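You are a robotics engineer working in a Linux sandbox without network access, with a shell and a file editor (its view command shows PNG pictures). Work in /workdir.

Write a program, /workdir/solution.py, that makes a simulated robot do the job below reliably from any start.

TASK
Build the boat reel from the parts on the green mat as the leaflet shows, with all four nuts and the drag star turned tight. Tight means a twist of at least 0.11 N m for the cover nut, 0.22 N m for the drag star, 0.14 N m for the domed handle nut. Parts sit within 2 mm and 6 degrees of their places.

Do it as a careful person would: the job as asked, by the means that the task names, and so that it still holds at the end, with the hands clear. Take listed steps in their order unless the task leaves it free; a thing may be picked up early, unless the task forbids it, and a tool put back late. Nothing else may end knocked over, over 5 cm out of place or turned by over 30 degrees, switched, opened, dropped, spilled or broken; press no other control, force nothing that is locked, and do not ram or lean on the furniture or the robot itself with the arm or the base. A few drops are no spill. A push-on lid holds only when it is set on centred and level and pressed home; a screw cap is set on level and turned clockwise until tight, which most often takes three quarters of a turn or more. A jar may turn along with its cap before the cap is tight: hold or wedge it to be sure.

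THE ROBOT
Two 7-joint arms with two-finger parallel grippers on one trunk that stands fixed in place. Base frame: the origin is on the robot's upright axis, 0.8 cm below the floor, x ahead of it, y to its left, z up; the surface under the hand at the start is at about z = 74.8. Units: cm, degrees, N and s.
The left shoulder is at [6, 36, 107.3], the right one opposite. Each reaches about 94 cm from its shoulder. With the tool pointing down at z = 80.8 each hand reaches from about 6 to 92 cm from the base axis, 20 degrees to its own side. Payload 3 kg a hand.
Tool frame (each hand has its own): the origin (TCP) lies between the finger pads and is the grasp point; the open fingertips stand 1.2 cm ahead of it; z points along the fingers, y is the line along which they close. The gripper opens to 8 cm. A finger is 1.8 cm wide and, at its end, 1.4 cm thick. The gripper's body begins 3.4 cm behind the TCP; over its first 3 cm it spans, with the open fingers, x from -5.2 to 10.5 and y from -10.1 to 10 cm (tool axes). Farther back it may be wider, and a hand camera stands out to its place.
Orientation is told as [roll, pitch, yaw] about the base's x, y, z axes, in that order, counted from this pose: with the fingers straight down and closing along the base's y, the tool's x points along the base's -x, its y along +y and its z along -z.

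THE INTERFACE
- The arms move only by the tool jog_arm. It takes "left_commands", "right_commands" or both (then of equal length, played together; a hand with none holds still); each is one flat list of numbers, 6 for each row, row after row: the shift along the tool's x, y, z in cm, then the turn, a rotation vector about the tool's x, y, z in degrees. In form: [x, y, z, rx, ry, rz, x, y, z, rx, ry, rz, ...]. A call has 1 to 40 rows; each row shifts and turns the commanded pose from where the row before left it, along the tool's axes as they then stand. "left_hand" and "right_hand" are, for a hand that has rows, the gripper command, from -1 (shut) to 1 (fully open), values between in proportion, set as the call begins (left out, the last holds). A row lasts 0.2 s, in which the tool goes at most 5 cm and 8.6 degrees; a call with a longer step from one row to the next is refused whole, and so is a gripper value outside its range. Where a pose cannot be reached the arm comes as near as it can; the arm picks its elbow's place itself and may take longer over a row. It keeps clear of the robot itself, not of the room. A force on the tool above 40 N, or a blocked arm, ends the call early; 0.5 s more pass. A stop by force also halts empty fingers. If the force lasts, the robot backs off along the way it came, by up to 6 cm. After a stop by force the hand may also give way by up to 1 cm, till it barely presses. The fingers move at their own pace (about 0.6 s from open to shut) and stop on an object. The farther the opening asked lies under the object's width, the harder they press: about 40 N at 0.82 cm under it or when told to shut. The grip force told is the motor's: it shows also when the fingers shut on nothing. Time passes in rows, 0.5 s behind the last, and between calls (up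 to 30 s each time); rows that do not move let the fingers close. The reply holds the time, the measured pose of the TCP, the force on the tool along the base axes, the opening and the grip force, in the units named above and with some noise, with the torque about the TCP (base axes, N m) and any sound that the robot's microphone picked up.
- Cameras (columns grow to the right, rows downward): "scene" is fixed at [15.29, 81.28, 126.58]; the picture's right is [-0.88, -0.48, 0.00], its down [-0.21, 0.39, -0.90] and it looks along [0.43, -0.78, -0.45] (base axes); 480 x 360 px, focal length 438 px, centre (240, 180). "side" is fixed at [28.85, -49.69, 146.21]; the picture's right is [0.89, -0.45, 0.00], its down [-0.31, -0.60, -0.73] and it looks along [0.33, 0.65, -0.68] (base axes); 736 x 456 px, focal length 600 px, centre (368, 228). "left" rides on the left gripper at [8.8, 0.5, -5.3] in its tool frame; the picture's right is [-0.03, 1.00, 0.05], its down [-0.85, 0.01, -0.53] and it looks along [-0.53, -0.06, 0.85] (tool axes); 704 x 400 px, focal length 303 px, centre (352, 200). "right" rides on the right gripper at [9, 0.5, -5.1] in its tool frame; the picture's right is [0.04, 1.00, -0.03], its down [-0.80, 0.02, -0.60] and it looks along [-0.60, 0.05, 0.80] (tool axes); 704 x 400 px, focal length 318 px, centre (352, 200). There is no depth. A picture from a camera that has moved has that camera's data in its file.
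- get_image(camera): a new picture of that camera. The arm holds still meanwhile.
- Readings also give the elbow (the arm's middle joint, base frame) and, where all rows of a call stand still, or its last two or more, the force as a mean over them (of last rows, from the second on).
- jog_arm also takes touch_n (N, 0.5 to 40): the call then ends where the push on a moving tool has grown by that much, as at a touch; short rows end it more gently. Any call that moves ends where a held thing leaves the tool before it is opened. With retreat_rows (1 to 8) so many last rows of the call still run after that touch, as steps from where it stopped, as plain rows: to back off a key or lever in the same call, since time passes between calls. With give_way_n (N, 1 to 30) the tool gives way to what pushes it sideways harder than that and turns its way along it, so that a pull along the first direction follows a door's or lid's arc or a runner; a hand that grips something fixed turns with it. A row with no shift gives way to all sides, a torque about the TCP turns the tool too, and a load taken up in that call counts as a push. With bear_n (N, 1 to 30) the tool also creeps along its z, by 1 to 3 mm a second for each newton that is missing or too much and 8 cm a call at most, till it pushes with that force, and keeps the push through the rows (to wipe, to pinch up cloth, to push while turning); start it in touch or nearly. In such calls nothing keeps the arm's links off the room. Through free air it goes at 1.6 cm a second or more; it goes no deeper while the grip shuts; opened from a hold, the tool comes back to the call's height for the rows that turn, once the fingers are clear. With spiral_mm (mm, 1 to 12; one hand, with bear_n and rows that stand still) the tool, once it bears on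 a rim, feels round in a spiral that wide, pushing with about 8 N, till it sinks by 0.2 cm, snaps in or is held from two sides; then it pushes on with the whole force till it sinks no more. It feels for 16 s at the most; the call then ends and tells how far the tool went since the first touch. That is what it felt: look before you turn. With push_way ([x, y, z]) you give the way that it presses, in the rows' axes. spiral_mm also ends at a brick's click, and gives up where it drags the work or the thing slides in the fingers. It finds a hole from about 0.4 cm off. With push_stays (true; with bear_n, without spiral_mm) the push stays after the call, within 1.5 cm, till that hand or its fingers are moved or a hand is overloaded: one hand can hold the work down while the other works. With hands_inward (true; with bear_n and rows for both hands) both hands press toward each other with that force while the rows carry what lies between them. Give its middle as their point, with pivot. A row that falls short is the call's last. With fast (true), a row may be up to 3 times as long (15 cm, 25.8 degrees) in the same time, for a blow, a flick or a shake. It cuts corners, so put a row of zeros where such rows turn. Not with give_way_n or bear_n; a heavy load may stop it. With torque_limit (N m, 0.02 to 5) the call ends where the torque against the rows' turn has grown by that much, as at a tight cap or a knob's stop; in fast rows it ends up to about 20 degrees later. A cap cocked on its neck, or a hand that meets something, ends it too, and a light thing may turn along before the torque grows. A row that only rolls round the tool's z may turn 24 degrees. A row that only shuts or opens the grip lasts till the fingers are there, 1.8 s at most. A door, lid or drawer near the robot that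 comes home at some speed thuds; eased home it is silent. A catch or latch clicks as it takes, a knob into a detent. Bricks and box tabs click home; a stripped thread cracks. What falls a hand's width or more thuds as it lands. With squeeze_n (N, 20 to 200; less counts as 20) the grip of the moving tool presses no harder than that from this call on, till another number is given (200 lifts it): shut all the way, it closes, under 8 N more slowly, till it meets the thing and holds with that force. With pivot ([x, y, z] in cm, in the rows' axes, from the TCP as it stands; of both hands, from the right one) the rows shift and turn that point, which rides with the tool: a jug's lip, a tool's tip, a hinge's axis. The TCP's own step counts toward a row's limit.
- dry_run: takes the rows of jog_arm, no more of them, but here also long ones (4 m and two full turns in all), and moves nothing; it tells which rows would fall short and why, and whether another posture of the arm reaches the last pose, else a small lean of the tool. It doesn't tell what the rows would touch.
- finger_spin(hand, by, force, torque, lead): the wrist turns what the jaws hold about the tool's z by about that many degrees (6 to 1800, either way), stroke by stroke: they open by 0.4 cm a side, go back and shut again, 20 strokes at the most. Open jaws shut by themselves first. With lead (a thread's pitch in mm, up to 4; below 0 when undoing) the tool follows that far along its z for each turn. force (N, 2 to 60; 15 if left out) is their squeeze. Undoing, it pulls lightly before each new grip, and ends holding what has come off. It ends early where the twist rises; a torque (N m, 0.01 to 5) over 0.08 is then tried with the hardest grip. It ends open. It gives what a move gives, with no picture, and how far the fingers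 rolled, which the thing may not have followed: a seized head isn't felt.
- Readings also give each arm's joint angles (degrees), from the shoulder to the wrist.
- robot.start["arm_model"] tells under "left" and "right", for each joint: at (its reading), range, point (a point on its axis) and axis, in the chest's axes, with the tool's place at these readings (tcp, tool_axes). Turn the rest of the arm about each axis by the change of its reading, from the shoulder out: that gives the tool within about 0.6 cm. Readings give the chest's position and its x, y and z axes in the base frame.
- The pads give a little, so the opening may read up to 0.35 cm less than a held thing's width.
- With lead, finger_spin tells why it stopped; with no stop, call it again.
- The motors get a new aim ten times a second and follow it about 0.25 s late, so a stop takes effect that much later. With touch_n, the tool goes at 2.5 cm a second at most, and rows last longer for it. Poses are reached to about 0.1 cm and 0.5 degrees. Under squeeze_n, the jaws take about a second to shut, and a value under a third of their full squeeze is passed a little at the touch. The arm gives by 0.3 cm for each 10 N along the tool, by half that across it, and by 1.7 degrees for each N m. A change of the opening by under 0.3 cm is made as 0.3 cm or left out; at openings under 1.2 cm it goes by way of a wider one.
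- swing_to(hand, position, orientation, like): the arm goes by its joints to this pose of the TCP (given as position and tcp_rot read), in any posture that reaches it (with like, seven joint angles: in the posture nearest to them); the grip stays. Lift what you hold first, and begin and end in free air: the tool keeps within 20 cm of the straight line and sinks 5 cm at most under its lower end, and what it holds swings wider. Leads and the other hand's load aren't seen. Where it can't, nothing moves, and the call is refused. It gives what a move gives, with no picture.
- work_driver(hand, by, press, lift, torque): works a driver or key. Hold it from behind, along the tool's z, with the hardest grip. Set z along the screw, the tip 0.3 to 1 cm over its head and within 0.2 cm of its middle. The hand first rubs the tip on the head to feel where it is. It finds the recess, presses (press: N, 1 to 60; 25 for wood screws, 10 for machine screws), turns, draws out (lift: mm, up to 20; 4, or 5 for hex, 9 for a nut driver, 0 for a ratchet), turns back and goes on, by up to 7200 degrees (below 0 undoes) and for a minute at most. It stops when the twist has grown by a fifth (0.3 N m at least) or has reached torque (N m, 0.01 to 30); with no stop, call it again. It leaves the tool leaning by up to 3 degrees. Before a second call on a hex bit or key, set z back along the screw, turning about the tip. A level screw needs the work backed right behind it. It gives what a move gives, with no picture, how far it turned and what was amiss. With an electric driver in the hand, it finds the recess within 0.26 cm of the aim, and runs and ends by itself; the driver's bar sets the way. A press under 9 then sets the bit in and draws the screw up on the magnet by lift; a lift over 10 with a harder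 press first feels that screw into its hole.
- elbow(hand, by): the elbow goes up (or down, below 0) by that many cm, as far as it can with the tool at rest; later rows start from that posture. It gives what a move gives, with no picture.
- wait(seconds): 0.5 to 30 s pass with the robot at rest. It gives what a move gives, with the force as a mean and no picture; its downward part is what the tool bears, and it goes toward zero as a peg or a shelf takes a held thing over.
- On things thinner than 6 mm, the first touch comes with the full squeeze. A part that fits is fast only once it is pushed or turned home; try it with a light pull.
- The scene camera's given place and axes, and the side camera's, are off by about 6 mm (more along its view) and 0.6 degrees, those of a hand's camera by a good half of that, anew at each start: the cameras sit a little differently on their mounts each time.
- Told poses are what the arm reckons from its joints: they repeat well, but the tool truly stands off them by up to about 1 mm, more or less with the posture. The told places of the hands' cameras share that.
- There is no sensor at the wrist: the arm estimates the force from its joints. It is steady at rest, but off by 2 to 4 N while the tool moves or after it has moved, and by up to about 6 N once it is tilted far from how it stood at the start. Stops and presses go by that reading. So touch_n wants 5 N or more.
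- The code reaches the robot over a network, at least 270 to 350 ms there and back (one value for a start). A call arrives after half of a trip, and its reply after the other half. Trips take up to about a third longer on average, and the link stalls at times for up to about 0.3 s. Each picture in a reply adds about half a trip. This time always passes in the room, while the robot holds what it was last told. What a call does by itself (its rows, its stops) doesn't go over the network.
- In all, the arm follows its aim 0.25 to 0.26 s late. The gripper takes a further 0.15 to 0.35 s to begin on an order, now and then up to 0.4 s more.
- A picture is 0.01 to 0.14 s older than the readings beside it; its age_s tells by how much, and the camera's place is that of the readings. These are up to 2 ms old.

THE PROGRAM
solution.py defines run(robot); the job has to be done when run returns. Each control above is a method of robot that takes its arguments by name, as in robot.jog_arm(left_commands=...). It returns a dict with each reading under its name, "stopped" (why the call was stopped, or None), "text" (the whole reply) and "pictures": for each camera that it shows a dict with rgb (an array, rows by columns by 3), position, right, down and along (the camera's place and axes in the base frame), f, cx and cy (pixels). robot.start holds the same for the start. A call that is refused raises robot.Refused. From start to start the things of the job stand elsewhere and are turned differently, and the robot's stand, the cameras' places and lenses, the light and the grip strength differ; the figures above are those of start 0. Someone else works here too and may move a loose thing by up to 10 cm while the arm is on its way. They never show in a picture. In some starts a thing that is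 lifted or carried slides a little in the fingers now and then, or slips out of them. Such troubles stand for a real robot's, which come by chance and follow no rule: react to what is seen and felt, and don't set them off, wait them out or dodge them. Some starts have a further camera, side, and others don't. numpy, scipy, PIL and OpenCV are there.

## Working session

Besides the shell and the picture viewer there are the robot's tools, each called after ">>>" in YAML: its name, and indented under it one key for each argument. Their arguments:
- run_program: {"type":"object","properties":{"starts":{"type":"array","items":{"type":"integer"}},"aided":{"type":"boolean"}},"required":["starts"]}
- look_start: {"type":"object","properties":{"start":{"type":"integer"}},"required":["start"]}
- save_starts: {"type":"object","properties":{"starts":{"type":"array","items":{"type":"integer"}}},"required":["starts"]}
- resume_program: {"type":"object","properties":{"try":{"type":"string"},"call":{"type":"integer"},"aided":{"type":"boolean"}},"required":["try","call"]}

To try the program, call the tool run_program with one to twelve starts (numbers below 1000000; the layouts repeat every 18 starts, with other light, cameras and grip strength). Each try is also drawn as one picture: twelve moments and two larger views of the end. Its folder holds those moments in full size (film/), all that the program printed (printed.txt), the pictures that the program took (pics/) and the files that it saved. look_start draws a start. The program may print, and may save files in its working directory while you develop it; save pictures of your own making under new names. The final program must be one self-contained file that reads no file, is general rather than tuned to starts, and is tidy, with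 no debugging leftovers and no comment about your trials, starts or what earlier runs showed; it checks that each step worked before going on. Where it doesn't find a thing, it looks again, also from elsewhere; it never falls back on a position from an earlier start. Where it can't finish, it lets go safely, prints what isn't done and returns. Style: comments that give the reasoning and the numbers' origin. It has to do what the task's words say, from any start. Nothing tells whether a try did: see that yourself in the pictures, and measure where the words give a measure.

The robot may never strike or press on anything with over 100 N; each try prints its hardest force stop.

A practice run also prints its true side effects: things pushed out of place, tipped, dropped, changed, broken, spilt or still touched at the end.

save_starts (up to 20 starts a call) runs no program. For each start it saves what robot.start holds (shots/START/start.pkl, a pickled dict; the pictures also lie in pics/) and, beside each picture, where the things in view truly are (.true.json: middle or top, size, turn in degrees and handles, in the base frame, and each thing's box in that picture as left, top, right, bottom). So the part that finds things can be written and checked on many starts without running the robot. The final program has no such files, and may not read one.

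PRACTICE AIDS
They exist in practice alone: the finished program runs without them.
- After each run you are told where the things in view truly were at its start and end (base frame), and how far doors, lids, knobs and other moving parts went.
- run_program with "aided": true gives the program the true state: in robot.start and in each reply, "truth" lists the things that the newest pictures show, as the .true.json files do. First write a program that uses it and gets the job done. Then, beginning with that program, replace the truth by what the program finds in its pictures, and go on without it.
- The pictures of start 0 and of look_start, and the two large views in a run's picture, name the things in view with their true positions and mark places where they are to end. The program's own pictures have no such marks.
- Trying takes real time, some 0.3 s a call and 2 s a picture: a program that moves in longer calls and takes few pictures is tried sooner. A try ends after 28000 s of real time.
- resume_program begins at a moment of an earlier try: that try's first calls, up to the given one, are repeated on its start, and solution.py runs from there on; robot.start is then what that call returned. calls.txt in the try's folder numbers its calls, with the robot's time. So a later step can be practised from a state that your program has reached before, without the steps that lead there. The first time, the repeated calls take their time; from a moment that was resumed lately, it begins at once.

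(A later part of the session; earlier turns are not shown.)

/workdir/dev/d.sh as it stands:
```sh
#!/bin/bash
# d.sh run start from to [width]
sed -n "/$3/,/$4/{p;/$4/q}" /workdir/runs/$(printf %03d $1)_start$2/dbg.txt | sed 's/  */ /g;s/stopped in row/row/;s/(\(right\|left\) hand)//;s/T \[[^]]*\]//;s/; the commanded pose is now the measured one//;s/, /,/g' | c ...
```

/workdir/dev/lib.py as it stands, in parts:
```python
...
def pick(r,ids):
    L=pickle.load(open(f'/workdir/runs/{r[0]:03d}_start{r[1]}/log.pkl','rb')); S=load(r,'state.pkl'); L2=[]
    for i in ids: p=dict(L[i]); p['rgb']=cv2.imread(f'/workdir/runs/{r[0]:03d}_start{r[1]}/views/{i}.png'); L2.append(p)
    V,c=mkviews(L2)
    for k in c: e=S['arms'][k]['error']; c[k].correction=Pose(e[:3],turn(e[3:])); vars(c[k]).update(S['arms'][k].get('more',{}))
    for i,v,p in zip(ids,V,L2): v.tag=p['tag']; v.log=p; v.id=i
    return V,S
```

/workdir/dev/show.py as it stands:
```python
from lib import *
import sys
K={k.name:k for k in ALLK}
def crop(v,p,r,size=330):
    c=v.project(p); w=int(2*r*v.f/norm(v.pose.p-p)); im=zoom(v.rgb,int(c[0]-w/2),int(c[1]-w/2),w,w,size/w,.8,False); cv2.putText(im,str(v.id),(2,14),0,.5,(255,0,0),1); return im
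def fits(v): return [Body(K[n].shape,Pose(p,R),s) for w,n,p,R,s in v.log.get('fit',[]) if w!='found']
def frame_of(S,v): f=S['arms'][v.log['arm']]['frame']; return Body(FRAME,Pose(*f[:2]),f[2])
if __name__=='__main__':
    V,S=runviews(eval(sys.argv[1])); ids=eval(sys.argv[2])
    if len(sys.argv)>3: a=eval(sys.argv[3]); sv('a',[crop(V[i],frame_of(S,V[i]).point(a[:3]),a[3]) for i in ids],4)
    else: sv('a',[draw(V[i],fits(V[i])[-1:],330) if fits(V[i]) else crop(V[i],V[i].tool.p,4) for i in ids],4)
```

>>> run_program:
  starts: [55,56,59,60,62,63,64,66,67,69,70,71]
  aided: true

```text
start 55: the program ran to its end; ended at 1839 s after 629 calls; force stops 0; side effects: none; picture: runs/027_start55/film.png
truly, at the start (base frame, cm): red sealed bearing middle [78.5, 19.0, 75.3], turned 116.0 degrees; boat reel spool middle [80.5, -5.7, 78.5], turned -59.0 degrees; gear bridge middle [50.0, 27.4, 78.4], turned -68.0 degrees; pinion gear middle [52.4, 8.1, 75.5], turned -88.0 degrees; dark ratchet wheel middle [86.2, -12.6, 76.9], turned -59.0 degrees; brass drive gear middle [46.7, 7.1, 75.3], turned -118.0 degrees; carbon drag disc middle [79.6, -16.5, 76.8], turned -59.0 degrees; pressure plate middle [64.9, -21.0, 75.3], turned 151.0 degrees; gear cover middle [67.3, 37.6, 76.6], turned 83.0 degrees; white spacer sleeve middle [80.3, 10.6, 75.6], turned -106.0 degrees; twin grip handle middle [67.4, 21.9, 76.3], turned 52.0 degrees; cover nut middle [65.1, -13.1, 75.4], turned 112.0 degrees; cover nut middle [59.2, -1.5, 75.4], turned 28.0 degrees; cover nut middle [66.7, -5.0, 75.4], turned 174.0 degrees; drag star middle [55.0, 3.0, 75.3], turned -78.0 degrees; domed handle nut middle [72.8, 1.3, 75.5], turned -76.0 degrees
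truly, at the end (base frame, cm): red sealed bearing middle [70.2, 8.3, 77.6], turned 173.0 degrees; boat reel spool middle [70.3, 8.3, 80.8], turned -126.0 degrees; gear bridge middle [70.2, 8.3, 85.7], turned -80.0 degrees; pinion gear middle [70.2, 8.3, 83.4], turned -5.0 degrees; dark ratchet wheel middle [67.7, 7.9, 82.9], turned -89.0 degrees; brass drive gear middle [67.7, 7.8, 83.5], turned -84.0 degrees; carbon drag disc middle [67.7, 7.8, 84.1], turned 64.0 degrees; pressure plate middle [67.7, 7.9, 84.6], turned -55.0 degrees; gear cover middle [70.3, 8.3, 84.5], turned -80.0 degrees; white spacer sleeve middle [67.8, 7.8, 85.8], turned -92.0 degrees; twin grip handle middle [67.7, 7.9, 89.3], turned 100.0 degrees; cover nut middle [69.2, 4.3, 85.7], turned 175.0 degrees; cover nut middle [74.3, 9.0, 85.7], turned -140.0 degrees; cover nut middle [67.8, 11.6, 85.7], turned 72.0 degrees; drag star middle [68.0, 7.9, 87.2], turned 12.0 degrees; domed handle nut middle [67.7, 7.9, 89.2], turned 147.0 degrees
The reel is built.

start 56: the program ran to its end; ended at 1788 s after 609 calls; force stops 0; side effects: none; picture: runs/027_start56/film.png
truly, at the start (base frame, cm): red sealed bearing middle [44.6, -9.0, 74.2], turned -155.0 degrees; boat reel spool middle [70.7, -9.1, 77.5], turned -90.0 degrees; gear bridge middle [42.8, 28.5, 77.3], turned -26.0 degrees; pinion gear middle [52.8, 24.5, 74.5], turned 57.0 degrees; dark ratchet wheel middle [72.2, -18.1, 75.9], turned 87.0 degrees; brass drive gear middle [52.2, 15.1, 74.2], turned -148.0 degrees; carbon drag disc middle [64.3, -18.0, 75.8], turned 101.0 degrees; pressure plate middle [51.0, 14.7, 75.1], turned 112.0 degrees; gear cover middle [66.2, 25.3, 75.6], turned 173.0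 degrees; white spacer sleeve middle [75.0, -26.9, 74.6], turned -176.0 degrees; twin grip handle middle [50.4, 6.8, 75.2], turned -158.0 degrees; cover nut middle [41.7, 16.8, 74.3], turned 2.0 degrees; cover nut middle [48.8, 1.4, 74.3], turned -70.0 degrees; cover nut middle [76.5, 7.1, 74.3], turned 97.0 degrees; drag star middle [50.7, -11.1, 74.2], turned 65.0 degrees; domed handle nut middle [49.0, -18.4, 74.4], turned -74.0 degrees
truly, at the end (base frame, cm): red sealed bearing middle [63.2, 6.3, 76.6], turned 98.0 degrees; boat reel spool middle [63.2, 6.3, 79.8], turned 39.0 degrees; gear bridge middle [63.2, 6.3, 84.9], turned -84.0 degrees; pinion gear middle [63.2, 6.3, 82.5], turned 165.0 degrees; dark ratchet wheel middle [60.6, 6.0, 81.9], turned -163.0 degrees; brass drive gear middle [60.6, 6.1, 82.6], turned 0.0 degrees; carbon drag disc middle [60.6, 6.1, 83.2], turned -143.0 degrees; pressure plate middle [60.6, 6.1, 83.7], turned -87.0 degrees; gear cover middle [63.2, 6.3, 83.6], turned -84.0 degrees; white spacer sleeve middle [60.6, 6.0, 85.0], turned -98.0 degrees; twin grip handle middle [60.7, 6.0, 88.6], turned -84.0 degrees; cover nut middle [67.4, 6.7, 84.9], turned -119.0 degrees; cover nut middle [61.0, 9.9, 84.9], turned 141.0 degrees; cover nut middle [61.8, 2.3, 84.9], turned -73.0 degrees; drag star middle [60.7, 6.3, 86.4], turned 73.0 degrees; domed handle nut middle [60.6, 6.0, 88.4], turned 14.0 degrees
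The reel is built.

start 59: the program ran to its end; ended at 1819 s after 651 calls; force stops 0; side effects: none; picture: runs/027_start59/film.png
truly, at the start (base frame, cm): red sealed bearing middle [38.5, 11.7, 75.3], turned 36.0 degrees; boat reel spool middle [70.2, -6.1, 78.5], turned -88.0 degrees; gear bridge middle [37.1, 31.5, 78.4], turned -46.0 degrees; pinion gear middle [44.3, -19.3, 75.5], turned -47.0 degrees; dark ratchet wheel middle [71.9, -14.8, 76.9], turned -109.0 degrees; brass drive gear middle [37.9, -9.0, 75.3], turned 18.0 degrees; carbon drag disc middle [64.2, -15.0, 76.8], turned 101.0 degrees; pressure plate middle [48.3, -15.0, 75.2], turned 110.0 degrees; gear cover middle [55.2, 27.7, 76.6], turned -52.0 degrees; white spacer sleeve middle [46.7, 30.0, 75.6], turned -92.0 degrees; twin grip handle middle [51.0, 1.3, 76.2], turned -50.0 degrees; cover nut middle [35.8, 3.9, 75.4], turned 105.0 degrees; cover nut middle [76.0, -21.0, 75.4], turned 50.0 degrees; cover nut middle [65.8, 16.1, 75.4], turned 92.0 degrees; drag star middle [39.9, 2.7, 75.3], turned -161.0 degrees; domed handle nut middle [46.2, -6.0, 75.5], turned -40.0 degrees
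truly, at the end (base frame, cm): red sealed bearing middle [57.5, 10.7, 77.6], turned -105.0 degrees; boat reel spool middle [57.5, 10.7, 80.8], turned 28.0 degrees; gear bridge middle [57.5, 10.6, 85.7], turned -86.0 degrees; pinion gear middle [57.5, 10.7, 83.4], turned -110.0 degrees; dark ratchet wheel middle [54.9, 10.5, 82.8], turned -1.0 degrees; brass drive gear middle [55.0, 10.4, 83.5], turned 119.0 degrees; carbon drag disc middle [55.0, 10.4, 84.1], turned 48.0 degrees; pressure plate middle [54.9, 10.5, 84.6], turned 20.0 degrees; gear cover middle [57.4, 10.6, 84.5], turned -86.0 degrees; white spacer sleeve middle [54.9, 10.4, 85.8], turned 169.0 degrees; twin grip handle middle [54.9, 10.5, 89.3], turned -86.0 degrees; cover nut middle [55.5, 14.3, 85.7], turned -110.0 degrees; cover nut middle [56.0, 6.8, 85.7], turned 98.0 degrees; cover nut middle [61.6, 10.9, 85.7], turned -143.0 degrees; drag star middle [55.2, 10.4, 87.2], turned -17.0 degrees; domed handle nut middle [54.9, 10.4, 89.2], turned -170.0 degrees
FAILED handle the hand met something on the way down to it
The reel is built.

start 60: the program ran to its end; ended at 2006 s after 711 calls; force stops 0; side effects: none; picture: runs/027_start60/film.png
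truly, at the start (base frame, cm): red sealed bearing middle [49.2, -18.8, 74.9], turned 112.0 degrees; boat reel spool middle [76.9, -29.0, 78.1], turned -120.0 degrees; gear bridge middle [60.9, 11.8, 78.0], turned -157.0 degrees; pinion gear middle [63.5, 0.1, 75.1], turned 121.0 degrees; dark ratchet wheel middle [73.5, -37.4, 76.5], turned -114.0 degrees; brass drive gear middle [56.2, -26.0, 74.9], turned 93.0 degrees; carbon drag disc middle [66.8, -33.3, 76.4], turned -134.0 degrees; pressure plate middle [55.6, -27.9, 75.6], turned -66.0 degrees; gear cover middle [86.0, 5.4, 76.2], turned 22.0 degrees; white spacer sleeve middle [47.8, -34.3, 75.2], turned -78.0 degrees; twin grip handle middle [59.8, -11.7, 75.8], turned -32.0 degrees; cover nut middle [68.4, -17.2, 75.0], turned 84.0 degrees; cover nut middle [81.8, -2.9, 75.0], turned -33.0 degrees; cover nut middle [62.4, -8.3, 75.0], turned -36.0 degrees; drag star middle [54.0, -2.4, 74.9], turned 107.0 degrees; domed handle nut middle [52.4, -33.4, 75.1], turned 170.0 degrees
truly, at the end (base frame, cm): red sealed bearing middle [72.8, -9.4, 77.2], turned -11.0 degrees; boat reel spool middle [72.8, -9.4, 80.4], turned -19.0 degrees; gear bridge middle [72.8, -9.4, 85.4], turned -101.0 degrees; pinion gear middle [72.8, -9.4, 83.1], turned 92.0 degrees; dark ratchet wheel middle [70.3, -8.9, 82.5], turned 3.0 degrees; brass drive gear middle [70.3, -8.9, 83.2], turned -67.0 degrees; carbon drag disc middle [70.3, -8.9, 83.8], turned -23.0 degrees; pressure plate middle [70.3, -8.9, 84.3], turned -14.0 degrees; gear cover middle [72.8, -9.4, 84.2], turned -101.0 degrees; white spacer sleeve middle [70.3, -8.9, 85.6], turned 49.0 degrees; twin grip handle middle [70.3, -8.9, 89.1], turned -101.0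 degrees; cover nut middle [76.9, -10.3, 85.4], turned -17.0 degrees; cover nut middle [71.8, -5.4, 85.4], turned -36.0 degrees; cover nut middle [70.3, -12.8, 85.4], turned -79.0 degrees; drag star middle [70.5, -9.1, 87.0], turned -38.0 degrees; domed handle nut middle [70.3, -8.9, 89.0], turned -74.0 degrees
FAILED gear cover it slipped out of the fingers
FAILED handle nut it slipped out of the fingers
The reel is built.

start 62: the program ran to its end; ended at 765 s after 287 calls; force stops 0; side effects: none; picture: runs/027_start62/film.png
truly, at the start (base frame, cm): red sealed bearing middle [48.4, 3.9, 74.0], turned -7.0 degrees; boat reel spool middle [81.7, -11.6, 77.3], turned -76.0 degrees; gear bridge middle [55.3, 33.9, 77.1], turned -67.0 degrees; pinion gear middle [58.8, -16.2, 74.2], turned 133.0 degrees; dark ratchet wheel middle [85.1, -20.1, 75.7], turned 86.0 degrees; brass drive gear middle [51.9, -13.6, 74.0], turned -133.0 degrees; carbon drag disc middle [77.6, -22.0, 75.6], turned -86.0 degrees; pressure plate middle [50.8, 15.4, 74.0], turned 155.0 degrees; gear cover middle [73.0, 25.6, 75.4], turned -129.0 degrees; white spacer sleeve middle [63.6, -8.3, 74.3], turned -74.0 degrees; twin grip handle middle [54.2, -3.6, 75.0], turned -54.0 degrees; cover nut middle [85.5, 2.4, 74.1], turned 131.0 degrees; cover nut middle [59.5, -22.9, 74.1], turned -3.0 degrees; cover nut middle [50.8, 18.0, 74.1], turned 108.0 degrees; drag star middle [84.3, 9.6, 74.0], turned -74.0 degrees; domed handle nut middle [55.7, 3.0, 74.2], turned 93.0 degrees
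truly, at the end (base frame, cm): red sealed bearing middle [70.7, 4.5, 76.3], turned -115.0 degrees; boat reel spool middle [70.7, 4.5, 79.6], turned -141.0 degrees; gear bridge middle [70.6, 4.5, 84.7], turned -85.0 degrees; pinion gear middle [70.7, 4.5, 82.3], turned 51.0 degrees; dark ratchet wheel middle [68.0, 4.3, 81.7], turned 55.0 degrees; brass drive gear middle [68.0, 4.3, 82.4], turned 96.0 degrees; carbon drag disc middle [79.1, -23.8, 74.8], turned -109.0 degrees; pressure plate middle [50.8, 15.4, 74.0], turned 155.0 degrees; gear cover middle [73.0, 25.6, 75.4], turned -129.0 degrees; white spacer sleeve middle [63.6, -8.3, 74.3], turned -74.0 degrees; twin grip handle middle [54.2, -3.6, 75.0], turned -54.0 degrees; cover nut middle [57.7, 13.4, 74.1], turned -66.0 degrees; cover nut middle [59.5, -22.9, 74.1], turned -3.0 degrees; cover nut middle [50.8, 18.0, 74.1], turned 108.0 degrees; drag star middle [59.5, 21.7, 74.0], turned 122.0 degrees; domed handle nut middle [55.7, 3.0, 74.2], turned 93.0 degrees
FAILED drag disc it slipped out of the fingers
FAILED drag disc the hand met something on the way down to it
FAILED drag disc the hand met something on the way down to it
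FAILED drag disc the hand met something on the way down to it
FAILED drag disc the hand met something on the way down to it
FAILED drag disc the hand met something on the way down to it
Stopped: the hand met something on the way down to it. Not done: drag disc, pressure plate, gear cover, cover nut, cover nut, cover nut, spacer sleeve, drag star, handle, handle nut

start 63: the program ran to its end; ended at 2013 s after 689 calls; force stops 0; side effects: none; picture: runs/027_start63/film.png
truly, at the start (base frame, cm): red sealed bearing middle [53.7, -19.4, 73.6], turned -145.0 degrees; boat reel spool middle [67.7, -29.2, 76.7], turned -95.0 degrees; gear bridge middle [50.0, 17.7, 76.6], turned -178.0 degrees; pinion gear middle [50.7, -8.5, 73.8], turned -89.0 degrees; dark ratchet wheel middle [68.2, -37.8, 75.2], turned -109.0 degrees; brass drive gear middle [46.8, 8.7, 73.6], turned -12.0 degrees; carbon drag disc middle [60.9, -37.2, 75.1], turned 90.0 degrees; pressure plate middle [56.9, -6.7, 74.0], turned 153.0 degrees; gear cover middle [73.8, 5.5, 74.9], turned -104.0 degrees; white spacer sleeve middle [72.1, -11.6, 73.9], turned 173.0 degrees; twin grip handle middle [77.0, -15.2, 74.5], turned -75.0 degrees; cover nut middle [45.7, -23.9, 73.7], turned 177.0 degrees; cover nut middle [42.0, -10.2, 73.7], turned 112.0 degrees; cover nut middle [40.9, -13.3, 73.7], turned -52.0 degrees; drag star middle [47.8, -37.6, 73.6], turned 143.0 degrees; domed handle nut middle [45.8, -19.0, 73.8], turned 26.0 degrees
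truly, at the end (base frame, cm): red sealed bearing middle [62.2, -12.4, 75.8], turned -126.0 degrees; boat reel spool middle [62.1, -12.4, 78.9], turned 9.0 degrees; gear bridge middle [62.1, -12.4, 83.7], turned -98.0 degrees; pinion gear middle [62.1, -12.4, 81.5], turned -70.0 degrees; dark ratchet wheel middle [59.6, -12.1, 80.9], turned -20.0 degrees; brass drive gear middle [59.7, -12.1, 81.6], turned -148.0 degrees; carbon drag disc middle [59.6, -12.1, 82.1], turned -152.0 degrees; pressure plate middle [59.7, -12.1, 82.7], turned 80.0 degrees; gear cover middle [62.1, -12.4, 82.5], turned -98.0 degrees; white spacer sleeve middle [59.7, -12.0, 83.9], turned 177.0 degrees; twin grip handle middle [59.7, -12.1, 87.3], turned 81.0 degrees; cover nut middle [66.1, -13.0, 83.7], turned 13.0 degrees; cover nut middle [61.0, -8.5, 83.7], turned 167.0 degrees; cover nut middle [59.9, -15.8, 83.7], turned 58.0 degrees; drag star middle [59.8, -12.2, 85.2], turned -38.0 degrees; domed handle nut middle [59.6, -12.1, 87.1], turned -116.0 degrees
FAILED handle it is not where it was seen before
FAILED drag star it slipped out of the fingers
The reel is built.

start 64: the program ran to its end; ended at 1732 s after 610 calls; force stops 0; side effects: none; picture: runs/027_start64/film.png
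truly, at the start (base frame, cm): red sealed bearing middle [62.7, 22.9, 73.8], turned -54.0 degrees; boat reel spool middle [68.1, -8.9, 77.1], turned -91.0 degrees; gear bridge middle [47.5, 37.3, 76.9], turned 102.0 degrees; pinion gear middle [42.2, 24.0, 74.0], turned -126.0 degrees; dark ratchet wheel middle [69.4, -18.0, 75.5], turned -91.0 degrees; brass drive gear middle [62.4, -0.1, 73.8], turned -101.0 degrees; carbon drag disc middle [61.5, -17.8, 75.4], turned -91.0 degrees; pressure plate middle [41.4, -16.4, 73.7], turned 83.0 degrees; gear cover middle [65.5, 37.1, 75.2], turned 55.0 degrees; white spacer sleeve middle [72.3, 11.1, 74.1], turned 136.0 degrees; twin grip handle middle [55.3, 19.7, 74.8], turned 81.0 degrees; cover nut middle [40.2, -1.1, 73.9], turned -94.0 degrees; cover nut middle [46.5, -9.5, 73.9], turned 142.0 degrees; cover nut middle [52.5, 6.3, 73.9], turned 2.0 degrees; drag star middle [49.2, -1.5, 73.8], turned 75.0 degrees; domed handle nut middle [77.0, -10.4, 74.0], turned -99.0 degrees
truly, at the end (base frame, cm): red sealed bearing middle [60.5, 8.1, 76.1], turned 45.0 degrees; boat reel spool middle [60.5, 8.1, 79.4], turned 144.0 degrees; gear bridge middle [60.5, 8.1, 84.5], turned -93.0 degrees; pinion gear middle [60.5, 8.1, 82.1], turned 23.0 degrees; dark ratchet wheel middle [57.9, 8.3, 81.6], turned 6.0 degrees; brass drive gear middle [57.9, 8.2, 82.3], turned 114.0 degrees; carbon drag disc middle [57.9, 8.3, 82.8], turned 19.0 degrees; pressure plate middle [57.9, 8.2, 83.4], turned -157.0 degrees; gear cover middle [60.4, 8.1, 83.2], turned -93.0 degrees; white spacer sleeve middle [57.8, 8.2, 84.7], turned 46.0 degrees; twin grip handle middle [57.9, 8.3, 88.3], turned 87.0 degrees; cover nut middle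 [64.7, 7.9, 84.5], turned -166.0 degrees; cover nut middle [58.5, 4.4, 84.5], turned -98.0 degrees; cover nut middle [58.9, 12.0, 84.5], turned 28.0 degrees; drag star middle [57.7, 8.4, 86.1], turned 131.0 degrees; domed handle nut middle [57.9, 8.2, 88.1], turned -142.0 degrees
The reel is built.

start 66: the program ran to its end; ended at 1904 s after 681 calls; force stops 0; side effects: none; picture: runs/027_start66/film.png
truly, at the start (base frame, cm): red sealed bearing middle [76.8, 29.3, 74.5], turned -81.0 degrees; boat reel spool middle [79.1, 15.1, 77.4], turned -150.0 degrees; gear bridge middle [49.8, 31.8, 77.4], turned -26.0 degrees; pinion gear middle [55.0, -10.0, 74.7], turned -99.0 degrees; dark ratchet wheel middle [77.5, -7.5, 76.1], turned -79.0 degrees; brass drive gear middle [43.7, 19.7, 74.5], turned 34.0 degrees; carbon drag disc middle [70.2, -8.9, 76.0], turned -79.0 degrees; pressure plate middle [51.7, -5.7, 74.4], turned 157.0 degrees; gear cover middle [63.9, 38.5, 75.8], turned 168.0 degrees; white spacer sleeve middle [84.6, 3.8, 74.8], turned -12.0 degrees; twin grip handle middle [49.7, 10.5, 75.4], turned 96.0 degrees; cover nut middle [56.3, 2.4, 74.6], turned 66.0 degrees; cover nut middle [52.7, 21.1, 74.6], turned 150.0 degrees; cover nut middle [83.5, -16.6, 74.6], turned -150.0 degrees; drag star middle [57.5, 9.2, 74.5], turned -37.0 degrees; domed handle nut middle [61.2, -2.4, 74.7], turned 96.0 degrees
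truly, at the end (base frame, cm): red sealed bearing middle [65.3, 15.0, 76.7], turned -21.0 degrees; boat reel spool middle [65.3, 15.0, 79.8], turned -90.0 degrees; gear bridge middle [65.3, 15.0, 84.6], turned -78.0 degrees; pinion gear middle [65.2, 15.0, 82.3], turned -70.0 degrees; dark ratchet wheel middle [62.9, 14.5, 81.8], turned 57.0 degrees; brass drive gear middle [62.9, 14.5, 82.5], turned -91.0 degrees; carbon drag disc middle [62.9, 14.5, 83.0], turned 45.0 degrees; pressure plate middle [62.9, 14.5, 83.5], turned -18.0 degrees; gear cover middle [65.2, 15.0, 83.4], turned -78.0 degrees; white spacer sleeve middle [62.8, 14.5, 84.7], turned -84.0 degrees; twin grip handle middle [62.9, 14.5, 88.1], turned 102.0 degrees; cover nut middle [62.8, 18.2, 84.6], turned 55.0 degrees; cover nut middle [69.2, 15.8, 84.6], turned 139.0 degrees; cover nut middle [64.3, 11.1, 84.6], turned 29.0 degrees; drag star middle [63.0, 14.3, 86.2], turned -65.0 degrees; domed handle nut middle [62.9, 14.5, 88.0], turned -99.0 degrees
FAILED drag disc it slipped out of the fingers
FAILED gear cover it slipped out of the fingers
FAILED spacer sleeve it slipped out of the fingers
The reel is built.

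start 67: the program ran to its end; ended at 1810 s after 627 calls; force stops 0; side effects: none; picture: runs/027_start67/film.png
truly, at the start (base frame, cm): red sealed bearing middle [48.8, 17.7, 75.5], turned 93.0 degrees; boat reel spool middle [84.3, 0.2, 78.8], turned -73.0 degrees; gear bridge middle [56.7, 26.4, 78.6], turned 101.0 degrees; pinion gear middle [64.0, 0.7, 75.7], turned -83.0 degrees; dark ratchet wheel middle [88.3, -8.0, 77.1], turned -73.0 degrees; brass drive gear middle [54.6, 1.9, 75.5], turned 135.0 degrees; carbon drag disc middle [80.8, -10.4, 77.0], turned -73.0 degrees; pressure plate middle [91.7, -17.0, 75.4], turned 27.0 degrees; gear cover middle [71.0, 34.4, 76.8], turned -39.0 degrees; white spacer sleeve middle [68.8, 1.5, 75.8], turned 19.0 degrees; twin grip handle middle [79.1, 22.7, 76.5], turned 168.0 degrees; cover nut middle [68.1, -21.1, 75.6], turned 100.0 degrees; cover nut middle [60.4, 14.1, 75.6], turned 147.0 degrees; cover nut middle [69.3, -1.9, 75.6], turned -51.0 degrees; drag star middle [61.7, 7.5, 75.5], turned 134.0 degrees; domed handle nut middle [64.1, -16.1, 75.7], turned -3.0 degrees
truly, at the end (base frame, cm): red sealed bearing middle [74.3, 11.9, 77.8], turned -46.0 degrees; boat reel spool middle [74.3, 11.9, 81.1], turned 4.0 degrees; gear bridge middle [74.3, 11.9, 86.2], turned -75.0 degrees; pinion gear middle [74.3, 11.9, 83.8], turned 138.0 degrees; dark ratchet wheel middle [71.8, 11.3, 83.2], turned -165.0 degrees; brass drive gear middle [71.8, 11.3, 83.9], turned -178.0 degrees; carbon drag disc middle [71.8, 11.3, 84.5], turned -69.0 degrees; pressure plate middle [71.8, 11.3, 85.0], turned -140.0 degrees; gear cover middle [74.3, 11.9, 84.9], turned -76.0 degrees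; white spacer sleeve middle [71.8, 11.3, 86.3], turned -14.0 degrees; twin grip handle middle [71.8, 11.3, 89.9], turned 104.0 degrees; cover nut middle [73.5, 7.7, 86.2], turned 103.0 degrees; cover nut middle [71.6, 15.2, 86.2], turned -151.0 degrees; cover nut middle [78.4, 13.0, 86.2], turned -18.0 degrees; drag star middle [71.6, 11.1, 87.7], turned -132.0 degrees; domed handle nut middle [71.8, 11.3, 89.8], turned 110.0 degrees
The reel is built.

start 69: the program ran to its end; ended at 2104 s after 726 calls; force stops 0; side effects: none; picture: runs/027_start69/film.png
truly, at the start (base frame, cm): red sealed bearing middle [61.8, -15.6, 75.2], turned 66.0 degrees; boat reel spool middle [85.6, -17.5, 78.4], turned -81.0 degrees; gear bridge middle [53.2, 20.3, 78.2], turned -177.0 degrees; pinion gear middle [65.6, 22.6, 75.5], turned -93.0 degrees; dark ratchet wheel middle [88.2, -26.0, 76.8], turned 104.0 degrees; brass drive gear middle [69.2, -0.3, 75.2], turned -93.0 degrees; carbon drag disc middle [80.8, -27.0, 76.7], turned 118.0 degrees; pressure plate middle [67.0, -14.4, 75.2], turned -92.0 degrees; gear cover middle [76.0, 26.1, 76.5], turned -4.0 degrees; white spacer sleeve middle [73.1, 12.8, 75.6], turned 163.0 degrees; twin grip handle middle [62.8, -3.1, 76.2], turned 70.0 degrees; cover nut middle [55.1, -3.0, 75.3], turned 153.0 degrees; cover nut middle [70.2, -19.6, 75.3], turned 105.0 degrees; cover nut middle [59.8, -21.3, 75.3], turned -93.0 degrees; drag star middle [63.9, 13.0, 75.2], turned -111.0 degrees; domed handle nut middle [70.5, -6.7, 75.4], turned -101.0 degrees
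truly, at the end (base frame, cm): red sealed bearing middle [77.8, -2.0, 77.5], turned -53.0 degrees; boat reel spool middle [77.8, -2.0, 80.6], turned -134.0 degrees; gear bridge middle [77.8, -2.0, 85.5], turned -76.0 degrees; pinion gear middle [77.8, -2.0, 83.2], turned -160.0 degrees; dark ratchet wheel middle [75.4, -2.6, 82.7], turned 95.0 degrees; brass drive gear middle [75.4, -2.6, 83.3], turned 154.0 degrees; carbon drag disc middle [75.4, -2.7, 83.9], turned -115.0 degrees; pressure plate middle [75.3, -2.7, 84.4], turned -35.0 degrees; gear cover middle [77.7, -2.0, 84.2], turned -76.0 degrees; white spacer sleeve middle [75.4, -2.6, 85.6], turned 55.0 degrees; twin grip handle middle [75.4, -2.7, 89.1], turned 104.0 degrees; cover nut middle [75.2, 1.1, 85.5], turned -174.0 degrees; cover nut middle [81.7, -1.0, 85.5], turned -26.0 degrees; cover nut middle [77.0, -6.0, 85.5], turned -33.0 degrees; drag star middle [75.6, -2.6, 86.9], turned 7.0 degrees; domed handle nut middle [75.4, -2.7, 88.9], turned -161.0 degrees
The reel is built.

start 70: the program ran to its end; ended at 1797 s after 635 calls; force stops 0; side effects: none; picture: runs/027_start70/film.png
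truly, at the start (base frame, cm): red sealed bearing middle [52.3, -5.1, 75.3], turned 72.0 degrees; boat reel spool middle [61.1, -15.6, 78.5], turned -98.0 degrees; gear bridge middle [52.5, 25.8, 78.3], turned 89.0 degrees; pinion gear middle [45.8, 6.4, 75.6], turned -21.0 degrees; dark ratchet wheel middle [61.1, -24.4, 76.9], turned -77.0 degrees; brass drive gear middle [54.5, 12.7, 75.3], turned -20.0 degrees; carbon drag disc middle [53.7, -23.3, 76.8], turned -90.0 degrees; pressure plate middle [77.3, 0.6, 75.3], turned -13.0 degrees; gear cover middle [76.0, 25.9, 76.6], turned -21.0 degrees; white spacer sleeve middle [44.0, -23.1, 75.6], turned -2.0 degrees; twin grip handle middle [44.4, -10.7, 76.3], turned -136.0 degrees; cover nut middle [58.0, -5.6, 75.4], turned 17.0 degrees; cover nut middle [68.4, 20.6, 75.4], turned -165.0 degrees; cover nut middle [41.6, -17.7, 75.4], turned -38.0 degrees; drag star middle [51.2, 5.3, 75.3], turned 93.0 degrees; domed handle nut middle [51.0, -1.7, 75.5], turned 58.0 degrees
truly, at the end (base frame, cm): red sealed bearing middle [65.4, 2.8, 77.6], turned 40.0 degrees; boat reel spool middle [65.4, 2.8, 80.7], turned -15.0 degrees; gear bridge middle [65.4, 2.8, 85.6], turned -99.0 degrees; pinion gear middle [65.4, 2.8, 83.3], turned 134.0 degrees; dark ratchet wheel middle [62.9, 3.2, 82.7], turned 41.0 degrees; brass drive gear middle [63.0, 3.2, 83.4], turned -161.0 degrees; carbon drag disc middle [62.9, 3.2, 84.0], turned 28.0 degrees; pressure plate middle [62.9, 3.2, 84.5], turned 157.0 degrees; gear cover middle [65.4, 2.8, 84.3], turned -100.0 degrees; white spacer sleeve middle [62.9, 3.2, 85.7], turned 82.0 degrees; twin grip handle middle [62.9, 3.2, 89.1], turned -100.0 degrees; cover nut middle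 [69.4, 2.2, 85.6], turned 5.0 degrees; cover nut middle [63.1, -0.5, 85.6], turned 135.0 degrees; cover nut middle [64.3, 6.7, 85.6], turned 138.0 degrees; drag star middle [63.2, 3.2, 87.0], turned -5.0 degrees; domed handle nut middle [62.9, 3.2, 89.0], turned 0.0 degrees
FAILED pinion it is not where it was seen before
The reel is built.

start 71: the program ran to its end; ended at 1738 s after 616 calls; force stops 0; side effects: none; picture: runs/027_start71/film.png
truly, at the start (base frame, cm): red sealed bearing middle [50.8, -21.3, 74.0], turned 75.0 degrees; boat reel spool middle [51.7, -4.0, 77.0], turned 41.0 degrees; gear bridge middle [52.3, 18.2, 77.1], turned -68.0 degrees; pinion gear middle [67.9, -12.6, 74.2], turned 70.0 degrees; dark ratchet wheel middle [77.8, -28.4, 75.6], turned -84.0 degrees; brass drive gear middle [55.9, 6.5, 74.0], turned -121.0 degrees; carbon drag disc middle [70.2, -29.0, 75.6], turned 87.0 degrees; pressure plate middle [67.8, 10.3, 74.0], turned -140.0 degrees; gear cover middle [69.4, 18.6, 75.4], turned 57.0 degrees; white spacer sleeve middle [79.5, -12.8, 74.3], turned -90.0 degrees; twin grip handle middle [52.3, -29.0, 75.0], turned -163.0 degrees; cover nut middle [50.8, -13.4, 74.1], turned 174.0 degrees; cover nut middle [45.3, 2.9, 74.1], turned 19.0 degrees; cover nut middle [76.7, 12.2, 74.1], turned 118.0 degrees; drag star middle [58.8, -14.0, 74.0], turned -83.0 degrees; domed handle nut middle [60.2, -20.4, 74.2], turned 35.0 degrees
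truly, at the end (base frame, cm): red sealed bearing middle [67.5, -1.8, 76.3], turned -20.0 degrees; boat reel spool middle [67.5, -1.8, 79.6], turned 3.0 degrees; gear bridge middle [67.5, -1.9, 84.5], turned -90.0 degrees; pinion gear middle [67.6, -1.8, 82.2], turned 84.0 degrees; dark ratchet wheel middle [65.0, -1.9, 81.6], turned 14.0 degrees; brass drive gear middle [64.9, -1.9, 82.3], turned 7.0 degrees; carbon drag disc middle [65.0, -1.9, 82.9], turned -161.0 degrees; pressure plate middle [65.0, -1.9, 83.4], turned -23.0 degrees; gear cover middle [67.5, -1.8, 83.3], turned -90.0 degrees; white spacer sleeve middle [65.0, -1.9, 84.7], turned -8.0 degrees; twin grip handle middle [65.0, -1.9, 88.2], turned -91.0 degrees; cover nut middle [71.7, -1.8, 84.5], turned 33.0 degrees; cover nut middle [65.8, -5.6, 84.5], turned 171.0 degrees; cover nut middle [65.8, 1.9, 84.5], turned 55.0 degrees; drag star middle [64.8, -2.0, 86.1], turned -130.0 degrees; domed handle nut middle [65.0, -1.9, 88.0], turned -165.0 degrees
FAILED spacer sleeve the hand met something on the way down to it
FAILED spacer sleeve the hand met something on the way down to it
FAILED spacer sleeve the hand met something on the way down to it
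The reel is built.
```

```bash
cd /workdir; grep -n "FAILED\|found.*drag disc\|cand" runs/027_start62/dbg.txt | cut -c1-220; dev/d.sh 27 62 "FAILED it slipped" "FAILED the hand" | tail -14; echo; dev/d.sh 27 71 "MOVE spacer" "gripped" | grep -v "^ \[.*w [0-9.]* [0-9.]* $" | head -40; echo; dev/d.sh 27 59 "MOVE handle " "gripped"
```

```text
34:  found 19 drag disc 0.86 [ 77.59 -21.98  75.35] t3 err [-0.01  0.03 -0.23] t0
253:FAILED it slipped out of the fingers
260:  cand drag disc 0.80 [ 79.  -23.8] t0 lo1.0; 0.80 [ 79.  -23.8] t0 lo1.0; 0.20 [ 52.8 -14.2] t37 lo1.1; -0.00 [ 59.3 -23.5] t16 lo0.2;
261:  found 84 drag disc 0.71 [ 79.02 -23.76  74.64] t1 err [ 0.02  0.04 -0.08] t0
269:FAILED the hand met something on the way down to it
280:FAILED the hand met something on the way down to it
291:FAILED the hand met something on the way down to it
303:FAILED the hand met something on the way down to it
314:FAILED the hand met something on the way down to it
CHECKPOINT 6 239 1259s cpu 191s 295MB
 [240] r [76.89,-13.62,87.79] [0.0,31.9,149.9] F [0.2,0.1,0.1]  w 3.9 0.2 
 [242] r [66.45,-19.55,87.83] [0.1,32.1,147.5] F [-0.4,1.0,0.1]  w 3.9 0.0 
 [244] r [80.26,-21.91,88.73] [0.0,22.2,96.2] F [-0.2,1.1,-0.2]  w 3.9 0.1 
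 cand drag disc 0.80 [ 79. -23.8] t0 lo1.0; 0.80 [ 79. -23.8] t0 lo1.0; 0.20 [ 52.8 -14.2] t37 lo1.1; -0.00 [ 59.3 -23.5] t16 lo0.2;
 found 84 drag disc 0.71 [ 79.02 -23.76 74.64] t1 err [ 0.02 0.04 -0.08] t0
MOVE drag disc ('right','cost 7.4 tilt 0 rake 0.0 yaw 42 stroke 0')
 [246] r [79.01,-23.73,84.42] [0.0,0.0,-69.8] F [1.0,0.4,0.2]  w 3.9 0.0 
 [247] r {'right_hand': 0.11} [79.0,-23.74,84.44] [0.0,0.0,-69.8] F [1.0,0.4,0.3]  w 4.41 0.1 
 sighted 85 drag disc 0.81 [ 79.05 -23.74 74.64] t0 err [ 0.05 0.06 -0.06] t0
 [249] r {'touch_n': 6} [79.06,-23.81,77.9] [0.0,0.0,-70.3] F [0.2,0.9,0.4]  w 4.41 0.0 
 sighted 86 drag disc 0.72 [ 79.03 -23.7 74.72] t0 err [0.03 0.1 0.02] t0
 [251] r {'touch_n': 6} [79.09,-23.63,75.92] [-0.1,0.0,-69.8] F [-0.1,0.8,-1.0]  w 4.41 0.1 row 9 : TOUCH
FAILED the hand met something on the way down to it

MOVE spacer sleeve ('right','cost 7.7 tilt 0 rake 0.0 yaw 2 stroke 0')
 sighted 116 spacer sleeve 0.88 [ 79.45 -12.78 73.57] t0 err [-0.05 0.02 0.07] t0
 sighted 117 spacer sleeve 0.81 [ 79.48 -12.77 73.54] t0 err [-0.02 0.03 0.04] t0
 [462] r {'touch_n': 6} [79.53,-12.76,75.88] [0.0,0.2,10.2] F [0.5,2.0,4.3]  w 2.81 0.1 row 10 : TOUCH
FAILED the hand met something on the way down to it
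CHECKPOINT 12 464 2172s cpu 233s 294MB
MOVE spacer sleeve ('right','cost 8.4 tilt 6 rake 0.0 yaw 337 stroke 0')
 sighted 118 spacer sleeve 0.87 [ 79.45 -12.79 73.57] t0 err [-0.05 0.01 0.07] t0
 sighted 119 spacer sleeve 0.86 [ 79.45 -12.75 73.54] t0 err [-0.05 0.05 0.04] t0
 [470] r {'touch_n': 6} [79.45,-12.74,75.82] [0.1,6.0,130.4] F [0.5,0.1,2.8]  w 2.81 0.2 row 10 : TOUCH
FAILED the hand met something on the way down to it
CHECKPOINT 12 472 2196s cpu 241s 294MB
MOVE spacer sleeve ('right','cost 13.4 tilt 0 rake 0.0 yaw 357 stroke 0')
 sighted 120 spacer sleeve 0.88 [ 79.46 -12.75 73.57] t0 err [-0.04 0.05 0.07] t0
 sighted 121 spacer sleeve 0.81 [ 79.53 -12.77 73.48] t0 err [ 0.03 0.03 -0.02] t0
 [478] r {'touch_n': 6} [79.58,-12.73,75.88] [-0.5,-0.6,10.0] F [0.9,-0.4,1.2]  w 2.81 0.1 row 10 : TOUCH
FAILED the hand met something on the way down to it
CHECKPOINT 12 480 2230s cpu 252s 294MB
MOVE spacer sleeve ('right','cost 13.9 tilt 30 rake 0.0 yaw 322 stroke 0')
 sighted 122 spacer sleeve 0.91 [ 79.46 -12.81 73.57] t0 err [-0.04 -0.01 0.07] t0
 sighted 123 spacer sleeve 0.90 [ 79.48 -12.83 73.56] t0 err [-0.02 -0.03 0.06] t0
 sighted 124 spacer sleeve 0.87 [ 79.47 -12.83 73.53] t0 err [-0.03 -0.03 0.03] t0
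 gripped 125 spacer sleeve 0.75 w -0.07 load [-0.05 -0. 0.02] err [-0. -0.02 -0.03] t0

MOVE handle ('right','cost 13.9 tilt 38 rake 0.0 yaw 90 stroke 0')
 [548] r [51.02,1.25,85.47] [0.3,37.9,-50.1] F [2.0,0.9,-1.4]  w 4.87 0.0 
 [549] r {'right_hand': -0.29} [50.94,1.17,85.47] [0.3,37.9,-50.1] F [1.7,1.4,-1.9]  w 2.88 0.1 
 sighted 137 handle 0.83 [50.96 1.22 74.85] t0 err [-0.04 -0.08 0.05] t0
 [551] r {'touch_n': 6} [51.03,1.2,81.88] [-0.1,38.1,-50.4] F [-0.4,0.6,-1.6]  w 2.88 0.1 row 5 : TOUCH
FAILED the hand met something on the way down to it
 [552] r {'right_hand': -0.28} [51.03,1.2,81.89] [-0.2,38.1,-50.4] F [-0.3,0.6,-1.7]  w 2.88 0.1 
 [553] r [50.98,1.17,85.85] [-0.2,38.1,-50.4] F [0.9,0.7,-0.6]  w 2.88 0.1 
CHECKPOINT 14 553 2762s cpu 254s 295MB
MOVE handle ('right','cost 3.0 tilt 0 rake 0.0 yaw 325 stroke 0')
 [554] r [53.69,-2.17,86.71] [-0.1,0.0,79.4] F [0.0,0.5,-0.3]  w 2.88 0.1 
 [555] r {'right_hand': -0.22} [53.69,-2.17,86.71] [-0.1,0.0,79.4] F [-0.1,0.3,-0.4]  w 3.17 0.1 
 sighted 138 handle 0.80 [50.89 1.29 74.85] t0 err [-0.11 -0.01 0.05] t0
 [557] r {'touch_n': 6} [53.74,-2.13,80.15] [-0.1,0.0,79.4] F [1.4,-0.8,0.1]  w 3.17 0.1 
 sighted 139 handle 0.77 [50.88 1.34 74.76] t0 err [-0.12 0.04 -0.04] t0
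 [559] r {'touch_n': 6} [53.69,-2.06,77.62] [0.0,0.0,79.9] F [0.7,-1.1,0.3]  w 3.17 0.1 
 sighted 140 handle 0.78 [50.88 1.33 74.77] t0 err [-0.12 0.03 -0.03] t0
 [561] r {'right_hand': -1.0} [53.68,-2.07,77.61] [-0.1,0.0,79.9] F [0.6,-1.1,0.2]  w 1.8 23.2 
 gripped 141 handle 0.73 w -0.03 load [-0.08 0.01 0. ] err [-0.07 0.09 0.04] t0
```

```bash
cd /workdir/dev; cat > x.py <<'EOF'
from show import *
ims=[]
for r,ids in (((27,62),[84,85,86]),((27,71),[116,117,120])):
    V,S=pick(r,ids); ims+=[v.rgb for v in V]
sv('a',ims,2)
EOF
python3 x.py; cd ..; grep -A9 "MOVE drag disc" runs/027_start62/dbg.txt | grep "TOUCH\|MOVE" | cut -c1-200
```

```text
MOVE drag disc ('right', 'cost 6.9 tilt 0 rake 0.0 yaw 42 stroke 0')
MOVE drag disc ('right', 'cost 7.4 tilt 0 rake 0.0 yaw 42 stroke 0')
  [251]  r {'touch_n': 6} [79.09, -23.63, 75.92] [-0.1, 0.0, -69.8] F [-0.1, 0.8, -1.0] T [-0.23, -0.05, 0.26] w 4.41 0.1 stopped in row 9 (right hand): TOUCH
MOVE drag disc ('right', 'cost 8.7 tilt 6 rake 0.0 yaw 137 stroke 0')
  [257]  r {'touch_n': 6} [78.99, -23.74, 78.2] [-0.3, 5.8, 49.8] F [1.0, -0.2, -0.2] T [-0.06, 0.19, 0.06] w 4.41 0.1 stopped in row 9 (right hand): TOUCH
  [259]  r {'touch_n': 6} [79.04, -23.7, 77.19] [-0.4, 5.7, 49.7] F [0.9, -0.4, 0.3] T [-0.17, 0.22, 0.09] w 4.41 0.1 stopped in row 6 (right hand): TOUCH
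MOVE drag disc ('right', 'cost 9.2 tilt 6 rake 0.0 yaw 137 stroke 0')
  [267]  r {'touch_n': 6} [79.2, -23.84, 76.26] [0.5, 6.3, 170.1] F [0.0, 0.6, -1.0] T [-0.35, 0.06, 0.12] w 4.41 0.0 stopped in row 10 (right hand): TOUCH
MOVE drag disc ('right', 'cost 13.8 tilt 0 rake 0.0 yaw 42 stroke 0')
  [276]  r {'touch_n': 6} [79.11, -23.54, 75.93] [-0.2, -0.1, -69.9] F [0.9, 0.8, -0.1] T [-0.26, 0.09, 0.26] w 4.41 0.0 stopped in row 10 (right hand): TOUCH
MOVE drag disc ('right', 'cost 14.9 tilt 0 rake 0.0 yaw 42 stroke 0')
  [284]  r {'touch_n': 6} [79.09, -23.74, 77.08] [0.3, -0.1, 20.0] F [0.6, 0.6, -0.4] T [-0.13, 0.11, 0.15] w 4.41 0.5 stopped in row 6 (right hand): TOUCH
```

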